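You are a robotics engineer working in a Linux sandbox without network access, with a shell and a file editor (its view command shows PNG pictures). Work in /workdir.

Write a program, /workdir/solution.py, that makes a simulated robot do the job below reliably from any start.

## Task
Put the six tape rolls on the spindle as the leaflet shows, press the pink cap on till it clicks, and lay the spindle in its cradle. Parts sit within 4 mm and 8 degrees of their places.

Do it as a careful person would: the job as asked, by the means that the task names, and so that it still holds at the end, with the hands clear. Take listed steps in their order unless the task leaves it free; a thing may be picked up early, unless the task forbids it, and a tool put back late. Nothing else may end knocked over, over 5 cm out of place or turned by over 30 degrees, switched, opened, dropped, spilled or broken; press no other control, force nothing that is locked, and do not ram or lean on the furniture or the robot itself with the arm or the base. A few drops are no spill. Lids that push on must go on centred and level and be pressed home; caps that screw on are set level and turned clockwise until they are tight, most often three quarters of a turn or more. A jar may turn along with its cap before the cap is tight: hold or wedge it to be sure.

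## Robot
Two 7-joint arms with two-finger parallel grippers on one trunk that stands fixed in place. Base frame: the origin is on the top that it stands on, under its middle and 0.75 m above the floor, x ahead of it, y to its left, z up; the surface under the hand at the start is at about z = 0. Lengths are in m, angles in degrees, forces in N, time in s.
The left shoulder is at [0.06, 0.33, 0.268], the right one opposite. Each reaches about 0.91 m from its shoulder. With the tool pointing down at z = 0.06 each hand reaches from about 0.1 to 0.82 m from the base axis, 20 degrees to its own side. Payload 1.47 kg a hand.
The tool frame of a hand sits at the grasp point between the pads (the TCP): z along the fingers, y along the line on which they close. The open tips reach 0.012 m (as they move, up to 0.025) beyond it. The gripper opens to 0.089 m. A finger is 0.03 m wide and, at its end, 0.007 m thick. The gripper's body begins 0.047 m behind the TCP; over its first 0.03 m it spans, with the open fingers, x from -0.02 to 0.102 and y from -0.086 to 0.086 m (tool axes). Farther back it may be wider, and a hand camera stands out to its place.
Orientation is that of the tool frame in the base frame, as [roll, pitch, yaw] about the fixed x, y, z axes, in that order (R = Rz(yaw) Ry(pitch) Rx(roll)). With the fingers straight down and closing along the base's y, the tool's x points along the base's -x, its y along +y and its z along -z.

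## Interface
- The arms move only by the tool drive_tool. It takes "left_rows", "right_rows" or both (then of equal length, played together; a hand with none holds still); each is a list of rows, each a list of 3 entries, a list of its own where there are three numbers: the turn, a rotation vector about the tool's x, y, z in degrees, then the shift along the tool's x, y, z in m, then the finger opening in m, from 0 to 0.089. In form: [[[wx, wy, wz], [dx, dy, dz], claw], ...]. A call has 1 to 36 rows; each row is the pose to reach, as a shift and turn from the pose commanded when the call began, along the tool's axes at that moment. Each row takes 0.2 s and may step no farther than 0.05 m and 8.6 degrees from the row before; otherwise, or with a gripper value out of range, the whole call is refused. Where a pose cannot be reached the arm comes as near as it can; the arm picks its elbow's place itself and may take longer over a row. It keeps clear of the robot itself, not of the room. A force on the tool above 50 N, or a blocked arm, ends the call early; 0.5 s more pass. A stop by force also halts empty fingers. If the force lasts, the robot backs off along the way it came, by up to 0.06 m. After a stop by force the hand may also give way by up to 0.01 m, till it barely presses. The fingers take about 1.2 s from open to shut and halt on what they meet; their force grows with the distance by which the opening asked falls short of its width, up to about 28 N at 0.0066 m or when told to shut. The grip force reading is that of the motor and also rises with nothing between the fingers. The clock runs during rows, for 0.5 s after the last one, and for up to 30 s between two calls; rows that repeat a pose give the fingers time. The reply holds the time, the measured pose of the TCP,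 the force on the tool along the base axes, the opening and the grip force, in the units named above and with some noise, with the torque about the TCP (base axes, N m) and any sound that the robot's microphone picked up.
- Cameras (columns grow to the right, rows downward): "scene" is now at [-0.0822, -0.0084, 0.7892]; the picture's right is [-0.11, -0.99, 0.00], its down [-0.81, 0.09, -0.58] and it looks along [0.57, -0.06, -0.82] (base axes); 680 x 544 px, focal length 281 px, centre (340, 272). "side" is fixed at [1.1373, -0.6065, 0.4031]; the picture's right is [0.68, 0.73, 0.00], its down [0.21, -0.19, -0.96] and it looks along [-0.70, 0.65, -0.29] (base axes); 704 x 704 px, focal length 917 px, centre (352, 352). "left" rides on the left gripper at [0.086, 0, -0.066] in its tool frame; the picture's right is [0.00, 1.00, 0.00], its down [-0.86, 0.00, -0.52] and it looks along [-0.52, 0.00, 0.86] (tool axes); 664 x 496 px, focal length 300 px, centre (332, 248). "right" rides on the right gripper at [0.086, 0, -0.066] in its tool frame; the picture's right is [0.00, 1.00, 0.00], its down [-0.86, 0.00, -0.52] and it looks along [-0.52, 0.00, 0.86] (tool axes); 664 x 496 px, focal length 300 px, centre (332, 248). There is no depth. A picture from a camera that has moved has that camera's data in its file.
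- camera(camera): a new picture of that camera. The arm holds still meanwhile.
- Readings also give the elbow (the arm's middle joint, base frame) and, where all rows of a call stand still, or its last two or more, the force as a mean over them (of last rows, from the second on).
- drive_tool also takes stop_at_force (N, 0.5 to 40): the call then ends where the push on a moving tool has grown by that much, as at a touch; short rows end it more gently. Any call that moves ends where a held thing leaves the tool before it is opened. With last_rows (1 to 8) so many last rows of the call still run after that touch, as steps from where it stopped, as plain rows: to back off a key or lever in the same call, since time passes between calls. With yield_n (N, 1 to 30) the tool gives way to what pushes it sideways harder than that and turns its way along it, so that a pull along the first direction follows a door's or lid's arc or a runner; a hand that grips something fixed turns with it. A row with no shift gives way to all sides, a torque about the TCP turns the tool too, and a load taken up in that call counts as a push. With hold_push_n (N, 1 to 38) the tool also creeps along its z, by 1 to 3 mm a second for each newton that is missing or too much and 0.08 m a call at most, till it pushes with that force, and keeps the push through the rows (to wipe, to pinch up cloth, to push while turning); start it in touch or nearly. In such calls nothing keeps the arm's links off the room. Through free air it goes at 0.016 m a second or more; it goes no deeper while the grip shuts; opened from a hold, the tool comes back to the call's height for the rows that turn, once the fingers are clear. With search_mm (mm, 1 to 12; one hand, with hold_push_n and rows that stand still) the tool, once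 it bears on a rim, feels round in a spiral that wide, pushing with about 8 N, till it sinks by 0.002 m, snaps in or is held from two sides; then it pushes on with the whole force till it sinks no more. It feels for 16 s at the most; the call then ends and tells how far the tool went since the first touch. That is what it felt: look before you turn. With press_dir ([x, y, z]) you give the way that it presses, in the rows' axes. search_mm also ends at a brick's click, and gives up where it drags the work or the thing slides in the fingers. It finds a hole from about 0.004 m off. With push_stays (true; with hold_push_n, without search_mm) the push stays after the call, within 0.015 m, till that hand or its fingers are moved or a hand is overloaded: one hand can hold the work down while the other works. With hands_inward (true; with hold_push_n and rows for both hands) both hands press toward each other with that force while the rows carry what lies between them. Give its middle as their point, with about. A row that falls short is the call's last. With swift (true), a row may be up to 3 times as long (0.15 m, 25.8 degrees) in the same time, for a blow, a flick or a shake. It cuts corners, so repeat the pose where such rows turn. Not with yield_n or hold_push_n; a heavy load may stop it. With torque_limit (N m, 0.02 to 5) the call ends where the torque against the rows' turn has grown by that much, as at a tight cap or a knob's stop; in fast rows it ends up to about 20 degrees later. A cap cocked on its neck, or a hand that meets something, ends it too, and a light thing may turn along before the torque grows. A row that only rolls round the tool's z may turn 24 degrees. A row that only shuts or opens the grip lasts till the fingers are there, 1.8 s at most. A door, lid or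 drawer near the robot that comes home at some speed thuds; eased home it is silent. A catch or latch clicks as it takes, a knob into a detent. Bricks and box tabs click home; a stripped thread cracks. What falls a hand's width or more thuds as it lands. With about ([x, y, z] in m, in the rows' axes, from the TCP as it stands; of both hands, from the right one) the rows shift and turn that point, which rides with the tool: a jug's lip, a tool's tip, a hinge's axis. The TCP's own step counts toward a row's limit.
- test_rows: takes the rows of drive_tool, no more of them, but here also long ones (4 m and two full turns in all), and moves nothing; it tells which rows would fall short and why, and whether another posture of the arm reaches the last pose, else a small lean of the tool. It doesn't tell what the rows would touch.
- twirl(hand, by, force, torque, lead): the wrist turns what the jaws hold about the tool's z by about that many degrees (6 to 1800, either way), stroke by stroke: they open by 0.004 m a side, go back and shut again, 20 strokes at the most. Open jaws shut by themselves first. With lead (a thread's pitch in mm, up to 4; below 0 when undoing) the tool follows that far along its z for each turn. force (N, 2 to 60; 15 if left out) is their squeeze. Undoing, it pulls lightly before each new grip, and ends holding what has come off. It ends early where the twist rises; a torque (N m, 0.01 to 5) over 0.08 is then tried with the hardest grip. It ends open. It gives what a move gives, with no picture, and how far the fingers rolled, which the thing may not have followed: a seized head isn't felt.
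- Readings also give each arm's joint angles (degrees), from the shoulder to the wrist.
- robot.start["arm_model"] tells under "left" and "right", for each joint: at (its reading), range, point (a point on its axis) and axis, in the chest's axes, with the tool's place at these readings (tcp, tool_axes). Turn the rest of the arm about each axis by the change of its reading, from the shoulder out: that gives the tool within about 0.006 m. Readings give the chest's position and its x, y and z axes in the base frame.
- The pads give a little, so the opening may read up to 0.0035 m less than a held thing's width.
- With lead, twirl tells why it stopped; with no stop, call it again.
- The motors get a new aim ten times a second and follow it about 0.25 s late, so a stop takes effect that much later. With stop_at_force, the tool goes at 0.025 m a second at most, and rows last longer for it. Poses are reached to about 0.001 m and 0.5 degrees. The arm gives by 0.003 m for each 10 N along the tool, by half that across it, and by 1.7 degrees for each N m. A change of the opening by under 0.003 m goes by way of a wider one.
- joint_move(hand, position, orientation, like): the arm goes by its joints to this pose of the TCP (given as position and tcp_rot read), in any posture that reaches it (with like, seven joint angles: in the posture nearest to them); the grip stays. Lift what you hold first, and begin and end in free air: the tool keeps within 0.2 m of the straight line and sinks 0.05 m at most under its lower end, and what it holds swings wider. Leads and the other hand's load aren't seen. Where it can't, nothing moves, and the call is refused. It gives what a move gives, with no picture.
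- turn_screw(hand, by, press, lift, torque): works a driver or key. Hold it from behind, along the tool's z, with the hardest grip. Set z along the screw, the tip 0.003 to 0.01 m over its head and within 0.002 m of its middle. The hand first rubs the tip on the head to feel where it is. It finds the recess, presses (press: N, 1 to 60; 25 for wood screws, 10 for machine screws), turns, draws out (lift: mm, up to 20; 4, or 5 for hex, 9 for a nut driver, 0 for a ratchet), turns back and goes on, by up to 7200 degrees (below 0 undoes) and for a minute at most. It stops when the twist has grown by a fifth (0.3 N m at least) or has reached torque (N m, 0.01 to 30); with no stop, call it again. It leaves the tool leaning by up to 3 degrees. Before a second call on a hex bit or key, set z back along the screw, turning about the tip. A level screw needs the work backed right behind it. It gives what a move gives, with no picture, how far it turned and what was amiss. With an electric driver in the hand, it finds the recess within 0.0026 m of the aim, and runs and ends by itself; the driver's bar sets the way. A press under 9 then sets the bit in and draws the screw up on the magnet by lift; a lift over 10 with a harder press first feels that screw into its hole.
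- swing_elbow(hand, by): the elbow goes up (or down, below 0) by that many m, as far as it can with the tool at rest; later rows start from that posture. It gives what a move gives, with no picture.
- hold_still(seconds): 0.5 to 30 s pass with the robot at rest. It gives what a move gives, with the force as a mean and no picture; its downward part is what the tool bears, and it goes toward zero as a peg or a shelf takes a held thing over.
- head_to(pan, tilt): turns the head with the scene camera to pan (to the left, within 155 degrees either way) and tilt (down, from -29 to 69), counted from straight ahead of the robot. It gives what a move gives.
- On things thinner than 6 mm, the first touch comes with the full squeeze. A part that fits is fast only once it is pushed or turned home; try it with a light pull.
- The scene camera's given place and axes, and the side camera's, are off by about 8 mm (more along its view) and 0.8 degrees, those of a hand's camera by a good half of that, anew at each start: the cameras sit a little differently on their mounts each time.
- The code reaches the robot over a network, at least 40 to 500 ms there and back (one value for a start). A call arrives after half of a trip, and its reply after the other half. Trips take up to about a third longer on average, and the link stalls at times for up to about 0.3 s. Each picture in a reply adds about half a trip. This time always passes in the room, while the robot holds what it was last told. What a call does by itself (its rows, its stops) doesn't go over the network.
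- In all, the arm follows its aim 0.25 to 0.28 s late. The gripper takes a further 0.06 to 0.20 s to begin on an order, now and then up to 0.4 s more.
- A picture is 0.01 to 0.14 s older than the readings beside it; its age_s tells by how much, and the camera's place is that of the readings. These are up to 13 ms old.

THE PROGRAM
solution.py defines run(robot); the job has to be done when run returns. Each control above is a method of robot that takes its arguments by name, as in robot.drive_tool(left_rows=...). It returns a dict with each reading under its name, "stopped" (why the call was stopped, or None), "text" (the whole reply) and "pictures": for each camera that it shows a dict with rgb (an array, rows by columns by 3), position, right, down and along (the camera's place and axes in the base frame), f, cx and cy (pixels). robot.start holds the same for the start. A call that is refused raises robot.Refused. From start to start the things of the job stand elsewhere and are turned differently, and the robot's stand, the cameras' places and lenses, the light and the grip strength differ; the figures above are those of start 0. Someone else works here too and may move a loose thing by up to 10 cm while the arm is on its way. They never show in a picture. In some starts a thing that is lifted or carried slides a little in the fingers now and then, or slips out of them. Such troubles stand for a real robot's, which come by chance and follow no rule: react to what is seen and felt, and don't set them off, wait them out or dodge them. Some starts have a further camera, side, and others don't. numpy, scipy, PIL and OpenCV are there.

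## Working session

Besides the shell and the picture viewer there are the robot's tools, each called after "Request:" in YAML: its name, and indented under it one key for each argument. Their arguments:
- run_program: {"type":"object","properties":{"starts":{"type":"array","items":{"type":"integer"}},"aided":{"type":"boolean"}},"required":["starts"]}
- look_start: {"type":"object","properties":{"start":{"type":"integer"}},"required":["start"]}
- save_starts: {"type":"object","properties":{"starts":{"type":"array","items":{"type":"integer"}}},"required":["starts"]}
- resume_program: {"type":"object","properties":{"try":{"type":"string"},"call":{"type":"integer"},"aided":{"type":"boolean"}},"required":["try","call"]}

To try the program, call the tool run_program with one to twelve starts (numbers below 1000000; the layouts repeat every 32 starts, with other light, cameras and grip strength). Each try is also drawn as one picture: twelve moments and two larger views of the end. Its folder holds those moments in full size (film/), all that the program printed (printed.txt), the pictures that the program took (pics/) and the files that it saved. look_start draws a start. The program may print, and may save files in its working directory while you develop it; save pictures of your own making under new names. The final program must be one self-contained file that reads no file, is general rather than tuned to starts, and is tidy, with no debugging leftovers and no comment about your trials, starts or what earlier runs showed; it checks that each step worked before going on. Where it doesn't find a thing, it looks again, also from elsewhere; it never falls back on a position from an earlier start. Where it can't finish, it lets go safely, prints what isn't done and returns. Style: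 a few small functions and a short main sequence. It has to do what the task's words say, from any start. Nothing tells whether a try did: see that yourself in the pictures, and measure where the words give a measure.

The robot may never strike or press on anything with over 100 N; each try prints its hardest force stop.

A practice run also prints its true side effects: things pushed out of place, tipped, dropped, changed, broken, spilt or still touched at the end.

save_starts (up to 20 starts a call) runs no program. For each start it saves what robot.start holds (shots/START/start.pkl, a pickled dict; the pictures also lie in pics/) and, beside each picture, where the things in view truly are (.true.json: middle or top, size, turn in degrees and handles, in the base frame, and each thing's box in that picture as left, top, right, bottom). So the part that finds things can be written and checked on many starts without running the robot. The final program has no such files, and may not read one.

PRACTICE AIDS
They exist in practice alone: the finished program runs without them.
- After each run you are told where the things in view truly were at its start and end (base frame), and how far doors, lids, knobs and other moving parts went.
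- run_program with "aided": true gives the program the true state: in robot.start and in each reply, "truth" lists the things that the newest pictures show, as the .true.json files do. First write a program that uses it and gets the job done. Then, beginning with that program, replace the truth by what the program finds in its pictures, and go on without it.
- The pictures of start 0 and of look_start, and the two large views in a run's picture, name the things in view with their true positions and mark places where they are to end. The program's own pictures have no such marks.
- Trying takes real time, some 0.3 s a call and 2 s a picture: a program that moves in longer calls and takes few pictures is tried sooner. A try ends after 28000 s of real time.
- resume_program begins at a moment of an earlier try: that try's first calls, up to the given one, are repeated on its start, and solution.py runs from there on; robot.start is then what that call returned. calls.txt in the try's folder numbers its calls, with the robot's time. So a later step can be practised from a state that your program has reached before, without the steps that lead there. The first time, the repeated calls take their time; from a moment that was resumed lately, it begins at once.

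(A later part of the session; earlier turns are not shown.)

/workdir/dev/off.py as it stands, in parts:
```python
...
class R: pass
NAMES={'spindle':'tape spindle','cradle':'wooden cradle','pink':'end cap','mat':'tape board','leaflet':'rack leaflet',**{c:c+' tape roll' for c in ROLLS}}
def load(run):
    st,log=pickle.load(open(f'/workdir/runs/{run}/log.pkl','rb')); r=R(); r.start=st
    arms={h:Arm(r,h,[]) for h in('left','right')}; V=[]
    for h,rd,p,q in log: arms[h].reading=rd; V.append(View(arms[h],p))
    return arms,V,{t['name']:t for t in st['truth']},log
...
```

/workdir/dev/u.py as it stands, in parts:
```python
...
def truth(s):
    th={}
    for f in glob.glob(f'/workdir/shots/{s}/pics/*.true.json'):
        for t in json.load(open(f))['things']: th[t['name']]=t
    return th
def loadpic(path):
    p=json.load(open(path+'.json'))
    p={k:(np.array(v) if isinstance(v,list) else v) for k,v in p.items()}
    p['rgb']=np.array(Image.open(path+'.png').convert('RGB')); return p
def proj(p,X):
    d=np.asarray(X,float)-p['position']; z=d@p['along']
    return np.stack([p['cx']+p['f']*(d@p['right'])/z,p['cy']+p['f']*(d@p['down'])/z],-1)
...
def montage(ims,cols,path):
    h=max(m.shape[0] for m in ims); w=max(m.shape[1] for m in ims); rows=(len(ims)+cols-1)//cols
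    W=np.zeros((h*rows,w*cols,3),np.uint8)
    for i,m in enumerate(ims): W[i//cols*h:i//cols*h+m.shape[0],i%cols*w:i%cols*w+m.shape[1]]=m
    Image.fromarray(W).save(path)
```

```bash
cd /workdir; grep -n -v "^  #" runs/013_start6/dev.log | cut -c1-170 | head -150
```

```text
25:    M12 leaflet sup 0.51 col 0.68 moved [-0.7 12.8  0. ] [ 0.   0.  -0.1]
26:    M6 cradle sup 0.83 col 0.91 moved [-2.2 -0.4  0.2] [-0.   0.2 -1.7] err [-0.7 -0.4 -0.8] tilt 0.2/0
27:    M6 spindle sup 0.71 col 0.89 moved [-2.6  3.5 -0.4] [ 0.1  0.1 -0.8] err [-0.6 -0.5 -0.4] tilt 0.1/0
28:    M6 red roll sup 0.82 col 0.69 moved [ 1.4  0.7 -7.6] [-0.1  0.4 -0.3] err [-0.6 -0.3 -0.6] tilt 0.4/0
29:    M6 orange roll sup 0.64 col 0.60 moved [-0.3 -0.  -2.6] [  0.6 -21.8  -3.9] err [-1.3 -0.  -1.6] tilt 21.8/20
30:    M6 orange roll sup 0.60 col 0.61 moved [ 7.8 -0.   2.5] [ -1.1 -23.1   4.4] err [-1.2 -0.  -1.5] tilt 23.1/20
31:    M6 orange roll sup 0.39 col 0.60 moved [ 8.1 -2.1 -1.1] [  8.3 -20.5   3. ] err [ 8.6 -6.3  3.9] tilt 69.8/20
32:    M6 orange roll sup 0.32 col 0.49 moved [1.2 0.3 0.5] [ 1.9 -0.5 -0. ] err [ 7.3  8.5 10.8] tilt 89.5/20
33:    M6 orange roll sup 0.17 col 0.34 moved [ 0.1 -0.4  0.6] [-2.6 -0.9 -0. ] err [ 27.1 -20.4   8.6] tilt 2.7/20
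34:    M6 orange roll sup 0.22 col 0.34 moved [-2.9 -9.2  0.2] [  5.1 -23.5  -3.8] err [28.1 -5.2  8.2] tilt 24.1/20
35:    M6 orange roll sup 0.35 col 0.47 moved [ 9.8 -6.4  6.8] [-12.  -22.4  -2.4] err [-1.1 -7.1  2.2] tilt 68.0/20
36:    M6 orange roll sup 0.33 col 0.41 moved [ 1.2 -2.  -4.4] [ 1.7 15.2 -1. ] err [  20.2 -411.9   10.8] tilt 105.2/20
37:    M6 yellow roll sup 0.76 col 0.67 moved [ 0.3  0.4 -7.8] [-0.9 -0.4  0.2] err [-0.7 -0.6 -0.8] tilt 1.0/0
38:    M6 green roll sup 0.97 col 0.73 moved [ 0.4  0.3 -3.1] [-0.2 -0.1 -0. ] err [-0.6 -0.7 -0.1] tilt 0.3/0
39:    M6 blue roll sup 0.85 col 0.72 moved [-0.5 -1.4 -7.6] [ 0.3 -0.   7.7] err [-0.5 -0.4 -0.6] tilt 0.3/0
40:    M6 purple roll sup 0.80 col 0.69 moved [-0.6 -1.4 -7.7] [-0.3  0.2  2.5] err [-0.6 -0.4 -0.7] tilt 0.4/0
41:    M6 pink cap sup 0.90 col 1.00 moved [-0.6 -0.3 -3.8] [-0.2 -0.   0. ] err [-0.6 -0.3  0.2] tilt 0.2/0
42:== stand_spindle cpu 56
44:    M1 purple roll sup 0.89 col 0.76 moved [ 0.3  0.1 -0. ] [ 0.1  0.  -0. ] err [-0.7 -0.7 -0.7] tilt 0.3/0
46:    M1 purple roll sup 0.88 col 0.67 moved [ 0.2 -0.2  0. ] [-0.3  0.2  0. ] err [-1.  -0.8 -0.7] tilt 0.3/0
48:    M1 purple roll sup 0.89 col 0.65 moved [-0.2 -0.1 -0. ] [ 0.2  0.1 -0. ] err [-1.  -0.5 -0.7] tilt 0.0/0
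60:    M1 spindle sup 0.74 col 0.99 moved [-0.5  0.1  0.1] [-0.1 -0.1 -0. ] err [-0.4 -0.9 -0.4] tilt 0.2/0
62:    M1 spindle sup 0.75 col 0.99 moved [0.  0.3 0. ] [-0.1 -0.2 -0. ] err [-0.7 -1.1 -0.3] tilt 0.4/0
64:    M1 spindle sup 0.78 col 0.97 moved [ 0.4 -0.  -0.2] [-0. -0.  0.] err [-0.9 -0.8 -0.5] tilt 0.5/0
70:    M1 spindle sup 0.72 col 0.74 moved [-0.5 -0.6 -1.1] [ 0.6 -0.4 -0. ] err [ 0.4  0.3 -1.6] tilt 0.8/1
71:    M1 socket sup 0.87 col 0.89 moved [-0.2  0.1 -0. ] [0. 0. 0.]
73:    M1 spindle sup 0.74 col 0.70 moved [ 0.2 -0.2  0.4] [-0.  0.  0.] err [ 0.4  0.6 -1.5] tilt 0.3/0
74:    M1 socket sup 0.70 col 0.87 moved [0.1 0.  0. ] [0. 0. 0.]
80:    M1 spindle sup 0.70 col 0.92 moved [ 0.1 -0.6 -0.9] [ 0.  -0.3  0. ] err [-0.6  0.4 -1. ] tilt 0.3/0
81:== thread red cpu 97
84:    M1 red roll sup 0.86 col 0.68 moved [ 0.3 -0.1 -0.1] [-0.   0.3 -0. ] err [-0.9 -0.3 -0.7] tilt 0.1/0
86:    M1 red roll sup 0.88 col 0.65 moved [-0.2 -0.2 -0.1] [ 0.1  0.  -0. ] err [-0.8 -0.1 -0.8] tilt 0.1/0
88:    M1 red roll sup 0.86 col 0.63 moved [-0.1 -0.2 -0.1] [ 0.2 -0.1  0. ] err [-0.8  0.1 -0.9] tilt 0.3/0
94:    M1 red roll sup 0.70 col 0.55 moved [-0.2  0.1 -0. ] [-0.1  0.4 -0. ] err [ 0.1  0.4 -0.6] tilt 0.7/1
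95:    M1 spindle sup 0.78 col 0.89 moved [-0.1  0.  -0. ] [-0.1  0.2  0. ] err [-0.7  0.4 -1. ] tilt 0.1/0
97:    M1 red roll sup 0.75 col 0.55 moved [-0.1  0.2 -0.2] [-0.1 -0.1 -0. ] err [-0.6 -0.1 -0.3] tilt 0.2/0
98:    M1 spindle sup 0.75 col 0.68 moved [0.3 0.1 0. ] [-0.   0.1  0. ] err [-0.4  0.5 -1. ] tilt 0.1/0
104:    M1 red roll sup 0.77 col 0.91 moved [ 0.2 -0.2 -0.1] [ 0.2 -0.2  0. ] err [-0.2  0.2 -1.6] tilt 0.2/0
105:== thread orange cpu 114
109:    M1 orange roll sup 0.88 col 0.58 moved [ 0.1 -0.2  0.1] [0.6 2.1 0. ] err [-0.3 -0.2 -1.5] tilt 19.7/20
111:    M1 orange roll sup 0.86 col 0.55 moved [-0.2 -0.1  0.4] [-0.4  0.1  0. ] err [-0.6 -0.3 -1.1] tilt 19.5/20
113:    M1 orange roll sup 0.81 col 0.54 moved [ 0.6 -0.4  0.4] [-0.2  0.  -0. ] err [-0.2 -0.7 -0.6] tilt 19.5/20
119:    M1 orange roll sup 0.77 col 0.56 moved [-0.5 -0.3  0.1] [-0.3  2.3 -0. ] err [-0.6 -0.9 -0.6] tilt 2.4/3
120:    M1 spindle sup 0.65 col 0.94 moved [ 0.1 -0.3  0. ] [-0.   0.2 -0. ] err [-0.3 -0.8 -1. ] tilt 0.2/0
122:    M1 orange roll sup 0.85 col 0.57 moved [ 0.2 -0.5  0.1] [-0.7  0.2 -0. ] err [ 0.4 -0.7 -0. ] tilt 0.8/1
123:    M1 spindle sup 0.77 col 0.90 moved [ 0.  -0.4  0. ] [ 0.2 -0.   0. ] err [-0.2 -1.3 -1. ] tilt 0.2/0
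129:    M1 orange roll sup 0.84 col 0.81 moved [-1.1  0.2  0.3] [ 0.1 -0.4 -0. ] err [-0.4 -1.  -1.1] tilt 0.3/0
130:== thread yellow cpu 129
133:    M1 yellow roll sup 0.85 col 0.68 moved [ 0.1 -0.   0.1] [-0.4  0.7  0. ] err [-0.6 -0.7 -0.7] tilt 0.5/0
135:    M1 yellow roll sup 0.85 col 0.64 moved [0.1 0.  0.2] [0.5 0.3 0. ] err [-0.6 -0.8 -0.5] tilt 0.1/0
137:    M1 yellow roll sup 0.83 col 0.63 moved [0.1 0.3 0. ] [ 0.3 -0.   0. ] err [-0.3 -0.7 -0.5] tilt 0.4/0
143:    M1 yellow roll sup 0.72 col 0.52 moved [ 0.5 -0.4 -0.2] [0.1 0.2 0. ] err [-0.6 -0.1 -0.2] tilt 0.3/1
144:    M1 spindle sup 0.72 col 0.97 moved [-0.7  0.5  0. ] [-0.2 -0.3  0. ] err [-0.9 -0.7 -0.9] tilt 0.2/0
146:    M1 yellow roll sup 0.74 col 0.51 moved [ 0.4 -0.3  0.3] [-0.1 -0.3  0. ] err [-0.8 -0.7 -0. ] tilt 0.4/0
147:    M1 spindle sup 0.69 col 0.93 moved [-0.2 -0.   0. ] [ 0.  0. -0.] err [-1.1 -0.7 -0.9] tilt 0.1/0
153:    M1 yellow roll sup 0.83 col 0.85 moved [ 0.2 -0.2  0.3] [-0.1 -0.1  0. ] err [-0.8 -1.  -1.1] tilt 0.3/0
154:== thread green cpu 146
158:    M1 green roll sup 0.90 col 0.78 moved [-0. -0.  0.] [-0.1  0.2 -0. ] err [-0.6 -0.8 -0.1] tilt 0.1/0
160:    M1 green roll sup 0.91 col 0.73 moved [ 0. -0. -0.] [ 0.1 -0.1  0. ] err [-0.6 -0.8 -0.2] tilt 0.1/0
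162:    M1 green roll sup 0.88 col 0.69 moved [-0.1  0.1  0.1] [0.1 0.1 0. ] err [-0.6 -0.6 -0. ] tilt 0.1/0
168:    M1 green roll sup 0.83 col 0.51 moved [ 0.3 -0.   0.4] [-0.1  0.3 -0. ] err [-0.8 -0.4  0.9] tilt 0.5/0
169:    M1 spindle sup 0.61 col 0.90 moved [ 0.2 -0.3  0. ] [0.1 0.  0. ] err [-0.9 -1.  -0.9] tilt 0.1/0
171:    M1 green roll sup 0.83 col 0.51 moved [-0.  -0.3 -0.4] [-0.  -0.1 -0. ] err [-0.3 -0.8  0.5] tilt 0.2/0
172:    M1 spindle sup 0.62 col 0.73 moved [ 0.1 -0.2  0. ] [ 0.1 -0.2 -0. ] err [-0.8 -1.2 -0.9] tilt 0.3/0
178:    M1 green roll sup 0.79 col 0.87 moved [-0.1 -0.5  0.6] [0.1 0.1 0. ] err [-1.  -0.7 -0.9] tilt 0.2/0
179:== thread blue cpu 170
183:    M1 blue roll sup 0.92 col 0.71 moved [-0.3  0.3 -0.1] [0.  0.4 0. ] err [-0.9 -0.7 -0.6] tilt 0.2/0
185:    M1 blue roll sup 0.86 col 0.63 moved [0.5 0.1 0. ] [ 0.  -0.2 -0. ] err [-1.  -0.2 -0.6] tilt 0.1/0
187:    M1 blue roll sup 0.86 col 0.60 moved [-0.1  0.  -0.1] [-0.   0.2  0. ] err [-1.  -0.4 -0.7] tilt 0.1/0
193:    M1 blue roll sup 0.72 col 0.53 moved [-0.2 -0.9 -0.4] [ 0.8  0.2 -0. ] err [-0.8 -0.3 -0. ] tilt 0.8/0
194:    M1 spindle sup 0.70 col 0.96 moved [-0.2  0.1  0. ] [-0.4  0.1 -0. ] err [-1.  -1.1 -0.9] tilt 0.3/0
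196:    M1 blue roll sup 0.78 col 0.53 moved [ 0.2 -0.2  0.2] [-0.2 -0.   0. ] err [-0.6 -0.8 -0.5] tilt 0.3/1
197:    M1 spindle sup 0.66 col 0.90 moved [-0.  -0.4 -0. ] [-0.1 -0.   0. ] err [-1.1 -1.5 -0.9] tilt 0.4/0
203:    M1 blue roll sup 0.81 col 0.82 moved [-0.1 -0.4  0.3] [-0.  -0.1 -0. ] err [-1.2 -0.7 -1.1] tilt 0.4/0
204:== thread purple cpu 192
205:TROUBLE no hand can get at the purple roll
228:    M12 leaflet sup 0.50 col 0.69 moved [-0.7 13.2  0. ] [ 0.   0.  -0.1]
229:    M6 cradle sup 0.84 col 0.91 moved [0.  0.1 0.1] [0.1 0.1 0. ] err [-0.6 -0.3 -0.6] tilt 0.3/0
230:    M6 spindle sup 0.64 col 0.95 moved [0.4 0.5 0.6] [ 0.6  0.3 -0. ] err [-0.6 -1.  -0.3] tilt 0.3/0
231:    M6 spindle sup 0.35 col 0.60 moved [-1.2 -1.6 -0.1] [ 0.6 -0.6  0. ] err [-190.   206.4  -52.8] tilt 92.4/0
232:    M6 spindle sup 0.28 col 0.78 moved [-3.2 -2.7 -8.3] [ -0.1 -13.8   7.1] err [-191.7  209.6  -26.6] tilt 31.2/0
233:    M6 spindle sup 0.26 col 0.74 moved [4.4 2.7 7.5] [-22.    5.   -8.4] err [-182.3 -203.3  -58.8] tilt 99.2/0
234:    M6 spindle sup 0.24 col 0.51 moved [0.8 0.5 0.3] [-1.4 -1.   0. ] err [-173.9  212.6  -54.9] tilt 92.0/0
235:    M6 spindle sup 0.23 col 0.73 moved [ 0.4  0.  -0. ] [-0.6 -0.2  0. ] err [-174.  -204.   -54.4] tilt 92.8/0
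236:    M6 spindle sup 0.12 col 0.89 moved [0.3 0.2 0.1] [-0.2 -1.   0. ] err [242.1 447.7 -37.3] tilt 64.0/0
237:    M6 spindle sup 0.27 col 0.80 moved [-1.   0.4  0.4] [-0.6 -0.3 -0. ] err [-154.   207.6  -36. ] tilt 64.7/0
238:    M6 spindle sup 0.11 col 0.94 moved [-0.2 -0.1  0. ] [ 0.2 -0.3  0. ] err [238.  420.2 -12.9] tilt 24.7/0
239:    M6 purple roll sup 0.79 col 0.72 moved [-0.  -0.6  0.9] [-0.5  0.2  0. ] err [-0.6 -0.6 -0.9] tilt 0.5/0
240:    M6 pink cap sup 0.86 col 1.00 moved [-0.1 -0.1 -0. ] [-0.2 -0.1 -0. ] err [-0.7 -0.4  0.2] tilt 0.4/0
241:== stand_spindle cpu 246
242:== thread purple cpu 246
244:    M1 purple roll sup 0.86 col 0.75 moved [0.3 0.1 0. ] [ 0.  -0.1 -0. ] err [-0.6 -0.9 -0.9] tilt 0.6/0
246:    M1 purple roll sup 0.84 col 0.67 moved [ 0.4 -0.   0. ] [-0.   0.5 -0. ] err [-0.7 -1.3 -0.8] tilt 0.1/0
248:    M1 purple roll sup 0.83 col 0.63 moved [-0.  -0.   0.1] [ 0.2  0.2 -0. ] err [-0.8 -1.2 -0.7] tilt 0.2/0
254:    M1 purple roll sup 0.77 col 0.54 moved [ 1.  -0.6 -0.3] [ 0.1  0.5 -0. ] err [-1.1 -0.3 -1. ] tilt 0.9/1
255:    M1 spindle sup 0.69 col 0.92 moved [-0.4 -0.2  0.1] [-0.6 -0.2 -0. ] err [-1.  -1.2 -0.1] tilt 0.3/0
257:    M1 purple roll sup 0.82 col 0.53 moved [-0.1 -0.1  0.2] [-0.  -0.1  0. ] err [-1.1  0.1 -0.4] tilt 0.2/0
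258:    M1 spindle sup 0.56 col 0.80 moved [-0.1 -0.6 -0. ] [0.1 0.  0. ] err [-1.2 -1.8 -0.2] tilt 0.2/0
264:    M1 purple roll sup 0.82 col 0.77 moved [-0.4  0.2 -0.1] [ 0.3 -0.   0. ] err [-0.6 -0.5  0.3] tilt 0.1/0
265:== press_cap cpu 266
267:    M1 pink cap sup 0.84 col 0.99 moved [ 0.1 -0.  -0. ] [-0.2  0.2 -0. ] err [-0.6 -0.5  0.2] tilt 0.3/0
269:    M1 pink cap sup 0.88 col 0.99 moved [ 0.3  0.2 -0.1] [ 0.1  0.3 -0. ] err [-0.4 -0.7  0.1] tilt 0.2/0
271:    M1 pink cap sup 0.84 col 0.99 moved [-0.  -0.1 -0.1] [ 0.2 -0.  -0. ] err [-0.5 -0.7  0.1] tilt 0.1/0
277:    M1 pink cap sup 0.84 col 0.96 moved [-0.1 -0.2  0.4] [-0.  -0.4 -0. ] err [-0.4 -0.7  0.4] tilt 0.3/0
278:    M1 spindle sup 0.59 col 0.93 moved [ 0.9  0.6 -0. ] [-0.   0.1 -0. ] err [-0.2 -1.2 -0.2] tilt 0.3/0
280:    M1 pink cap sup 0.77 col 0.96 moved [ 0.3 -0.1 -0. ] [ 0.1  0.1 -0. ] err [-0.5 -0.6  0.1] tilt 0.4/1
281:    M1 spindle sup 0.61 col 0.88 moved [-0.   0.2  0. ] [ 0.  0. -0.] err [-0.3 -1.  -0.2] tilt 0.3/0
288:    M1 pink cap sup 0.84 col 0.97 moved [-0.1  0.5  0. ] [ 0.1 -0.1  0. ] err [-0.3 -0.3  0.3] tilt 0.1/0
289:== lay_down cpu 286
293:    M1 loaded spindle sup 0.78 col 0.90 moved [-0.7 -1.1  0.1] [0.1 0.1 0. ] err [-1. -0. -0.] tilt 0.2/0
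295:    M1 loaded spindle sup 0.74 col 0.92 moved [-0.2  0.2  0.3] [0.1 0.1 0. ] err [-0.7  0.1  0.3] tilt 0.2/0
297:    M1 loaded spindle sup 0.68 col 0.87 moved [0.2 0.2 0.2] [ 0.1 -0.1  0. ] err [-0.6 -0.1  0.5] tilt 0.3/0
304:    M1 loaded spindle sup 0.58 col 0.94 moved [ 0.2 -0.5 -3.4] [ 0.3 -0.8 -0. ] err [-1.  -0.  -0.4] tilt 89.3/90
305:    M1 cradle sup 0.65 col 0.85 moved [ 0.3 -0.5  0.2] [-0.1 -0.4  0. ] err [-0.3 -0.6 -0.4] tilt 0.1/0
307:    M1 loaded spindle sup 0.57 col 0.92 moved [ 0.2 -0.1  0.3] [-0.4  0.  -0. ] err [-0.6 -1.   0.4] tilt 90.0/91
308:    M1 cradle sup 0.66 col 0.83 moved [-0.1 -0.1  0.1] [ 0.2 -0.   0.1] err [-0.3 -0.8 -0.3] tilt 0.3/0
314:    M1 loaded spindle sup 0.64 col 0.96 moved [ 0.5 -0.4 -0.1] [ 0.1 -0.8 -0. ] err [-1.3 -1.3 -0.8] tilt 89.1/90
317:END cpu 308
```

```bash
cd /workdir; ls runs/013_start6 runs/013_start6/film; cat runs/013_start6/printed.txt; du -sh runs; df -h /workdir | tail -1
```

```text
runs/013_start6:
calls.pkl
calls.txt
dev.log
film
film.png
fits0.png
fits1.png
fits2.png
fits3.png
meas.pkl
pics
printed.txt
solution.py

runs/013_start6/film:
00_0s.png
01_26s.png
02_51s.png
03_104s.png
04_150s.png
05_203s.png
06_239s.png
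07_322s.png
08_408s.png
09_508s.png
10_634s.png
11_774s.png
Setback: no hand can get at the purple roll.
2.7G	runs
/dev/vda        252G  5.1G   77G   7% /
```

```bash
cd /workdir; sed -n '42,60p;204,206p;241,252p' runs/013_start6/dev.log | cut -c1-200; cd dev; python3 -c "
import pickle,numpy as np
np.set_printoptions(suppress=True,linewidth=200,precision=3)
M=pickle.load(open('../runs/013_start6/meas.pkl','rb'))
for m in M:
    if m[0]=='purple roll': print(m[1],m[2][:3,3],m[5][:3,3],m[2][:3,2], m[7] and m[7]['centre'])
"
```

```text
== stand_spindle cpu 56
  #49 98.7 l joint  [351.4  90.7 182.9] w88.8 F [0.  0.1 0.4] q [ 39 -15   0 140   0  55  10] dq0 y462 L60  
    M1 purple roll sup 0.89 col 0.76 moved [ 0.3  0.1 -0. ] [ 0.1  0.  -0. ] err [-0.7 -0.7 -0.7] tilt 0.3/0
  #52 102.8 l drive  [352.   90.8  92.8] w60.6 F [ 0.   0.1 -1.1] q [ 39  -4   0 147   1  38  10]  y427 L60  
    M1 purple roll sup 0.88 col 0.67 moved [ 0.2 -0.2  0. ] [-0.3  0.2  0. ] err [-1.  -0.8 -0.7] tilt 0.3/0
  #55 107.1 l drive {'stop_at_force': 5} [351.6  90.5  63. ] w60.6 F [0.2 0.3 1.2] q [ 39   1   1 148   1  32  10]  y412 L60  
    M1 purple roll sup 0.89 col 0.65 moved [-0.2 -0.1 -0. ] [ 0.2  0.1 -0. ] err [-1.  -0.5 -0.7] tilt 0.0/0
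  #58 111.5 l drive {'stop_at_force': 5} [350.6  91.   33. ] w60.6 F [-0.1 -0.3  1.3] q [ 39   6   1 148   0  26  10]  y395 L60  
  #59 113.1 l drive  [351.1  90.3  33. ] w44.4 F [-0.1  0.4 -0.5] q [ 39   6   1 148   0  26  11]  y395 L60  
  #60 114.9 l drive {'stop_at_force': 15} [350.8  90.5  52.6] w44.4 F [0.2 0.4 0.3] q [ 39   2   1 148   0  30  11]  y406 L60  
  #61 118.6 l drive  [349.8  90.9 195.8] w44.4 F [-0.8  0.4 -0.1] q [ 38 -16   2 139   0  57  10]  y464 L59  
  #62 120.7 l joint  [449.7 249.  195.3] w43.9 F [ 0.6 -0.4  0.3] q [ 32 -12 -20 135  -5  57 -14] dq1 y486 L53  
  #63 124.3 l drive  [449.3 250.4  62.5] w43.9 F [0.6 0.4 0.9] q [ 32   4 -20 144   2  32 -20]  y442 L52  
  #64 127.5 l drive {'stop_at_force': 3} [449.6 249.8  31.9] w43.9 F [ 0.4  0.6 -0.5] q [ 31  10 -18 144   6  27 -23]  y427 L51 stopped in row 12 (left hand): touch 
  #65 128.9 l drive  [449.6 249.9  31.9] w61.1 F [-1.3  0.6 -0.4] q [ 31  10 -18 144   6  27 -23]  y427 L51  
  #66 130.8 l drive  [449.5 250.3  92.1] w61.1 F [-0.7  0.5  0.3] q [ 31  -1 -20 143   0  38 -18]  y455 L51  
  #67 150.1 l drive  [449.6 250.6 191. ] w61.1 F [-0.4  0.  -0.6] q [ 30 -12 -18 136  -5  56 -15]  y483 L50  
  #68 151.4 l joint  [359.  244.3 195. ] w61.1 F [-0.4 -0.4  0.8] q [ 26 -17   0 139 -14  74 -36] dq0 y474 L45  
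    M1 spindle sup 0.74 col 0.99 moved [-0.5  0.1  0.1] [-0.1 -0.1 -0. ] err [-0.4 -0.9 -0.4] tilt 0.2/0
== thread purple cpu 192
TROUBLE no hand can get at the purple roll
  #232 508.1 l drive  [390.  59. 177.] w76.9 F [ 0.1 -0.9  0.4] q [ 36  -5   3 131   1  54 -37]  y428 L57  
== stand_spindle cpu 246
== thread purple cpu 246
  #278 599.8 l joint  [450.  250.  185.5] w88.7 F [ 0.3 -1.  -0.1] q [ 30 -11 -18 136  -4  55  15] dq2 y480 L49  
    M1 purple roll sup 0.86 col 0.75 moved [0.3 0.1 0. ] [ 0.  -0.1 -0. ] err [-0.6 -0.9 -0.9] tilt 0.6/0
  #281 604.0 l drive  [449.5 249.4  93. ] w60.4 F [-1.1  0.3 -0.6] q [ 30  -1 -18 142   0  38  12]  y455 L49  
    M1 purple roll sup 0.84 col 0.67 moved [ 0.4 -0.   0. ] [-0.   0.5 -0. ] err [-0.7 -1.3 -0.8] tilt 0.1/0
  #284 608.2 l drive {'stop_at_force': 5} [448.7 249.2  63.1] w60.4 F [-0.3  0.7 -0.2] q [ 29   4 -18 144   3  33  10]  y443 L49  
    M1 purple roll sup 0.83 col 0.63 moved [-0.  -0.   0.1] [ 0.2  0.2 -0. ] err [-0.8 -1.2 -0.7] tilt 0.2/0
  #287 612.5 l drive {'stop_at_force': 5} [449.6 249.   33. ] w60.4 F [-0.2  0.5 -0.2] q [ 29   9 -16 144   6  27   8]  y430 L48  
  #288 614.2 l drive  [449.5 249.   33. ] w44.2 F [-0.5  0.2 -0.4] q [ 29   9 -16 144   6  27   8]  y430 L48  
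  #289 616.2 l drive {'stop_at_force': 15} [449.6 249.3  53. ] w44.2 F [ 0.3  0.6 -0.4] q [ 29   6 -17 144   3  30  10]  y438 L49  
  #290 619.7 l drive  [450.6 249.1 199. ] w44.2 F [-0.5  0.2 -0.3] q [ 28 -12 -16 134  -4  57  16]  y481 L47  
[23, 17, 11, 14, 41, 20] [0.352 0.092 0.023] [0.351 0.091 0.015] [0. 0. 1.] [0.352, 0.091, 0.016]
[51] [0.351 0.091 0.015] [0.351 0.09  0.015] [0.003 0.006 1.   ] [0.352, 0.091, 0.016]
[54] [0.351 0.09  0.015] [0.351 0.09  0.015] [0.002 0.006 1.   ] [0.352, 0.091, 0.016]
[57] [0.351 0.09  0.015] [0.351 0.09  0.015] [0.005 0.001 1.   ] [0.352, 0.091, 0.016]
[270, 243, 256, 246, 240, 252] [0.45  0.25  0.014] [0.449 0.249 0.015] [-0.004  0.001  1.   ] [0.45, 0.25, 0.016]
[280] [0.449 0.249 0.015] [0.449 0.249 0.015] [0.002 0.008 1.   ] [0.45, 0.25, 0.016]
[283] [0.449 0.249 0.015] [0.449 0.249 0.015] [0.002 0.01  1.   ] [0.45, 0.25, 0.016]
[286] [0.449 0.249 0.015] [0.449 0.249 0.015] [0.    0.002 1.   ] [0.45, 0.25, 0.016]
[293] [0.39  0.059 0.18 ] [0.389 0.058 0.18 ] [ 0.003 -0.007  1.   ] [0.39, 0.058, 0.181]
[296] [0.389 0.058 0.141] [0.389 0.058 0.142] [0.001 0.001 1.   ] [0.39, 0.058, 0.142]
[303] [0.389 0.058 0.113] [0.388 0.059 0.113] [-0.001  0.004  1.   ] [0.389, 0.059, 0.113]
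```

```bash
cd /workdir; ls shots shots/0 shots/0/pics pics | head -80; cat shots/0/pics/*scene.true.json | python3 -c "
import json,sys
for t in json.load(sys.stdin): print(t)" 2>&1 | cut -c1-400; cat dev/u.py
```

```text
pics:
col.png
m.png
m2.png
m_leaf.png
m_right.png
m_side.png

shots:
0
1
10
11
12
13
14
15
16
17
18
19
2
20
21
3
32
33
34
36
4
5
6
64
65
7
8
9
97

shots/0:
pics
start.pkl

shots/0/pics:
000_left.json
000_left.png
000_left.true.json
000_right.json
000_right.png
000_right.true.json
000_scene.json
000_scene.png
000_scene.true.json
000_side.json
000_side.png
000_side.true.json
time_s
things
import numpy as np, pickle, json, glob, cv2
from scipy.spatial.transform import Rotation as Rot
from PIL import Image
def start(s): return pickle.load(open(f'/workdir/shots/{s}/start.pkl','rb'))
def truth(s):
    th={}
    for f in glob.glob(f'/workdir/shots/{s}/pics/*.true.json'):
        for t in json.load(open(f))['things']: th[t['name']]=t
    return th
def loadpic(path):
    p=json.load(open(path+'.json'))
    p={k:(np.array(v) if isinstance(v,list) else v) for k,v in p.items()}
    p['rgb']=np.array(Image.open(path+'.png').convert('RGB')); return p
def proj(p,X):
    d=np.asarray(X,float)-p['position']; z=d@p['along']
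    return np.stack([p['cx']+p['f']*(d@p['right'])/z,p['cy']+p['f']*(d@p['down'])/z],-1)
def back(p,u,v,z):
    d=p['along']+p['right']*(u-p['cx'])/p['f']+p['down']*(v-p['cy'])/p['f']
    return p['position']+d*(z-p['position'][2])/d[2]
def topdown(p,z,x0,x1,y0,y1,res):
    xs=np.arange(x0,x1,res); ys=np.arange(y0,y1,res)
    X=np.stack(np.broadcast_arrays(xs[:,None],ys[None,:],z),-1)
    uv=proj(p,X).astype(np.float32)
    return cv2.remap(p['rgb'],uv[...,0],uv[...,1],cv2.INTER_CUBIC)
def montage(ims,cols,path):
    h=max(m.shape[0] for m in ims); w=max(m.shape[1] for m in ims); rows=(len(ims)+cols-1)//cols
    W=np.zeros((h*rows,w*cols,3),np.uint8)
    for i,m in enumerate(ims): W[i//cols*h:i//cols*h+m.shape[0],i%cols*w:i%cols*w+m.shape[1]]=m
    Image.fromarray(W).save(path)
```

View /workdir/start0/pics/000_side.png

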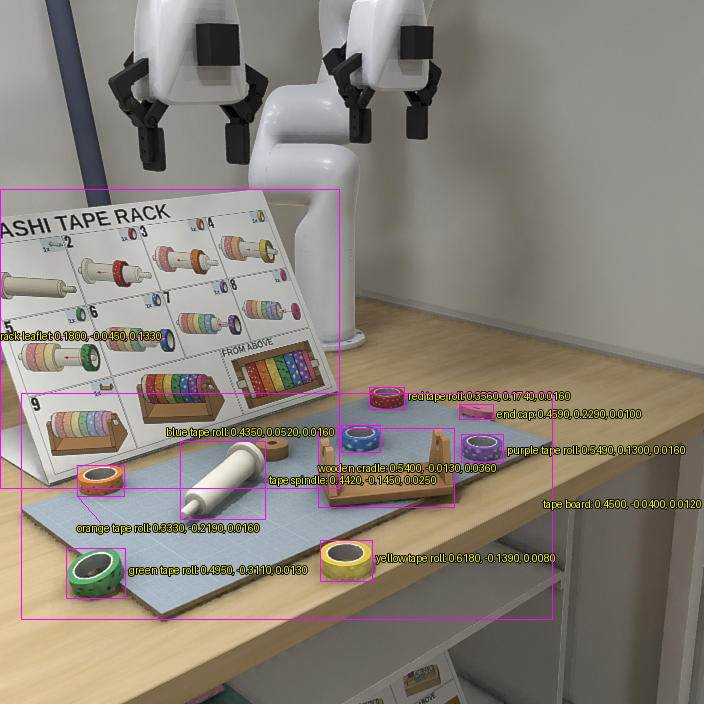

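```bash
cd /workdir/dev; cat > t.py <<'E'
from u import *
import os
ims=[]
for s in sorted(map(int,os.listdir('../shots'))):
    p=f'../shots/{s}/pics/000_side'
    if not os.path.exists(p+'.png'): continue
    pic=loadpic(p); t=truth(s)['rack leaflet']; c=np.array(t['centre'])
    # rectify the lower row of the leaflet
    yaw=0
    ys=np.linspace(-0.21,0.21,420)+c[1]; hs=np.linspace(0.26,0.0,150)[75:]
    hs=np.linspace(0.10,0.0,110)
    X=np.stack(np.broadcast_arrays(c[0]+0.07-hs[:,None]*0.53,ys[None,:],hs[:,None]),-1)
    uv=proj(pic,X).astype(np.float32); m=cv2.remap(pic['rgb'],uv[...,0],uv[...,1],cv2.INTER_CUBIC)[:,120:].copy()
    cv2.putText(m,str(s),(3,14),0,.5,(255,0,0),2); ims.append(m)
print(len(ims)); montage(ims,4,'../pics/m.png')
E
python3 t.py
```

```text
29
```

View /workdir/pics/m.png

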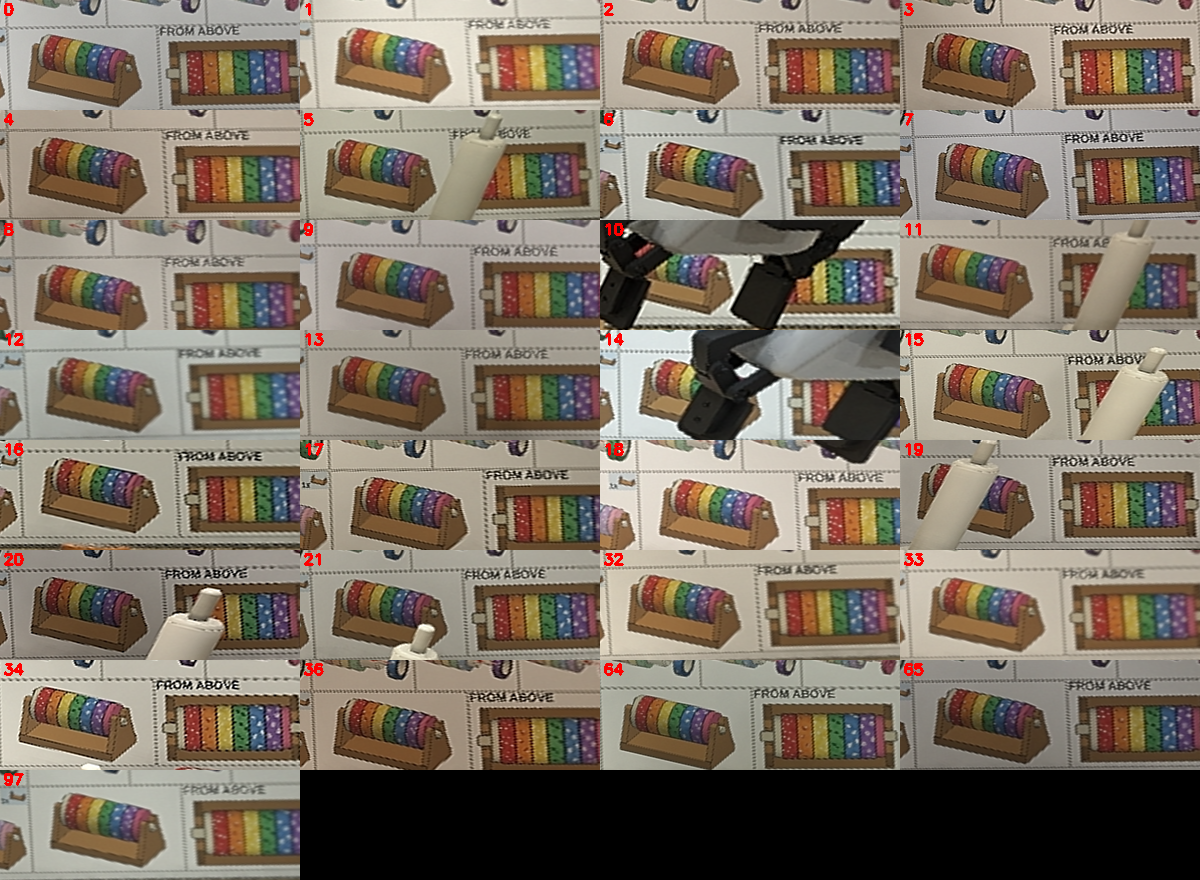

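```bash
cd /workdir/dev; cat > t.py <<'E'
from u import *
import os
for s in sorted(map(int,os.listdir('../shots'))):
    T=truth(s)
    t=T['wooden cradle']; sp=T['tape spindle']
    print(s,{k:v for k,v in t.items() if k not in('name','box')}, {k:v for k,v in sp.items() if k in('turn','tilt','yaw')})
E
python3 t.py | cut -c1-250
```

```text
0 {'centre': [0.54, -0.013, 0.036], 'size': [0.126, 0.064, 0.056], 'yaw': 59.0, 'tilt': 0, 'foot_top_z': [0.008, 0.064]} {'yaw': -159.0, 'tilt': 94}
1 {'centre': [0.556, -0.018, 0.036], 'size': [0.126, 0.064, 0.056], 'yaw': -142.0, 'tilt': 0, 'foot_top_z': [0.008, 0.064]} {'yaw': -65.0, 'tilt': 41}
2 {'centre': [0.544, -0.057, 0.036], 'size': [0.126, 0.064, 0.056], 'yaw': -77.0, 'tilt': 0, 'foot_top_z': [0.008, 0.064]} {'yaw': 133.0, 'tilt': 0}
3 {'centre': [0.397, 0.331, 0.033], 'size': [0.126, 0.064, 0.056], 'yaw': 114.0, 'tilt': 5, 'foot_top_z': [-0.001, 0.067]} {'yaw': -177.0, 'tilt': 0}
4 {'centre': [0.468, -0.036, 0.036], 'size': [0.126, 0.064, 0.056], 'yaw': 69.0, 'tilt': 0, 'foot_top_z': [0.008, 0.064]} {'yaw': -24.0, 'tilt': 0}
5 {'centre': [0.588, 0.042, 0.034], 'size': [0.126, 0.064, 0.056], 'yaw': 108.0, 'tilt': 10, 'foot_top_z': [-0.001, 0.07]} {'yaw': -115.0, 'tilt': 0}
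6 {'centre': [0.391, -0.197, 0.036], 'size': [0.126, 0.064, 0.056], 'yaw': -152.0, 'tilt': 0, 'foot_top_z': [0.008, 0.064]} {'yaw': 4.0, 'tilt': 0}
7 {'centre': [0.459, 0.079, 0.036], 'size': [0.126, 0.064, 0.056], 'yaw': 178.0, 'tilt': 0, 'foot_top_z': [0.008, 0.064]} {'yaw': -13.0, 'tilt': 0}
8 {'centre': [0.548, 0.122, 0.036], 'size': [0.126, 0.064, 0.056], 'yaw': -82.0, 'tilt': 0, 'foot_top_z': [0.008, 0.064]} {'yaw': -108.0, 'tilt': 0}
9 {'centre': [0.48, -0.011, 0.036], 'size': [0.126, 0.064, 0.056], 'yaw': -84.0, 'tilt': 0, 'foot_top_z': [0.008, 0.064]} {'yaw': -155.0, 'tilt': 0}
10 {'centre': [0.361, -0.046, 0.036], 'size': [0.126, 0.064, 0.056], 'yaw': 57.0, 'tilt': 0, 'foot_top_z': [0.008, 0.064]} {'yaw': 73.0, 'tilt': 0}
11 {'centre': [0.562, 0.191, 0.035], 'size': [0.126, 0.064, 0.056], 'yaw': -179.0, 'tilt': 2, 'foot_top_z': [0.005, 0.065]} {'yaw': 48.0, 'tilt': 0}
12 {'centre': [0.516, -0.04, 0.036], 'size': [0.126, 0.064, 0.056], 'yaw': 90.0, 'tilt': 0, 'foot_top_z': [0.008, 0.064]} {'yaw': 46.0, 'tilt': 0}
13 {'centre': [0.566, -0.071, 0.036], 'size': [0.126, 0.064, 0.056], 'yaw': -55.0, 'tilt': 0, 'foot_top_z': [0.008, 0.064]} {'yaw': -161.0, 'tilt': 0}
14 {'centre': [0.486, -0.131, 0.036], 'size': [0.126, 0.064, 0.056], 'yaw': -86.0, 'tilt': 0, 'foot_top_z': [0.008, 0.064]} {'yaw': -154.0, 'tilt': 0}
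15 {'centre': [0.466, -0.084, 0.036], 'size': [0.126, 0.064, 0.056], 'yaw': 89.0, 'tilt': 0, 'foot_top_z': [0.008, 0.064]} {'yaw': 166.0, 'tilt': 0}
16 {'centre': [0.596, 0.05, 0.033], 'size': [0.126, 0.064, 0.056], 'yaw': 97.0, 'tilt': 10, 'foot_top_z': [-0.001, 0.066]} {'yaw': 68.0, 'tilt': 0}
17 {'centre': [0.485, -0.056, 0.036], 'size': [0.126, 0.064, 0.056], 'yaw': 72.0, 'tilt': 0, 'foot_top_z': [0.008, 0.064]} {'yaw': -164.0, 'tilt': 0}
18 {'centre': [0.492, -0.132, 0.036], 'size': [0.126, 0.064, 0.056], 'yaw': 156.0, 'tilt': 0, 'foot_top_z': [0.008, 0.064]} {'yaw': 124.0, 'tilt': 0}
19 {'centre': [0.368, 0.176, 0.036], 'size': [0.126, 0.064, 0.056], 'yaw': -165.0, 'tilt': 0, 'foot_top_z': [0.008, 0.064]} {'yaw': 47.0, 'tilt': 0}
20 {'centre': [0.516, -0.04, 0.036], 'size': [0.126, 0.064, 0.056], 'yaw': 90.0, 'tilt': 0, 'foot_top_z': [0.008, 0.064]} {'yaw': 17.0, 'tilt': 0}
21 {'centre': [0.598, -0.198, 0.033], 'size': [0.126, 0.064, 0.056], 'yaw': 101.0, 'tilt': 9, 'foot_top_z': [-0.001, 0.066]} {'yaw': -22.0, 'tilt': 0}
32 {'centre': [0.54, -0.013, 0.036], 'size': [0.126, 0.064, 0.056], 'yaw': 59.0, 'tilt': 0, 'foot_top_z': [0.008, 0.064]} {'yaw': -159.0, 'tilt': 94}
33 {'centre': [0.556, -0.018, 0.036], 'size': [0.126, 0.064, 0.056], 'yaw': -142.0, 'tilt': 0, 'foot_top_z': [0.008, 0.064]} {'yaw': -65.0, 'tilt': 41}
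34 {'centre': [0.544, -0.057, 0.036], 'size': [0.126, 0.064, 0.056], 'yaw': -77.0, 'tilt': 0, 'foot_top_z': [0.008, 0.064]} {'yaw': 133.0, 'tilt': 0}
36 {'centre': [0.468, -0.036, 0.036], 'size': [0.126, 0.064, 0.056], 'yaw': 69.0, 'tilt': 0, 'foot_top_z': [0.008, 0.064]} {'yaw': -24.0, 'tilt': 0}
64 {'centre': [0.54, -0.013, 0.036], 'size': [0.126, 0.064, 0.056], 'yaw': 59.0, 'tilt': 0, 'foot_top_z': [0.008, 0.064]} {'yaw': -159.0, 'tilt': 94}
65 {'centre': [0.556, -0.018, 0.036], 'size': [0.126, 0.064, 0.056], 'yaw': -142.0, 'tilt': 0, 'foot_top_z': [0.008, 0.064]} {'yaw': -65.0, 'tilt': 41}
97 {'centre': [0.556, -0.018, 0.036], 'size': [0.126, 0.064, 0.056], 'yaw': -142.0, 'tilt': 0, 'foot_top_z': [0.008, 0.064]} {'yaw': -65.0, 'tilt': 41}
```

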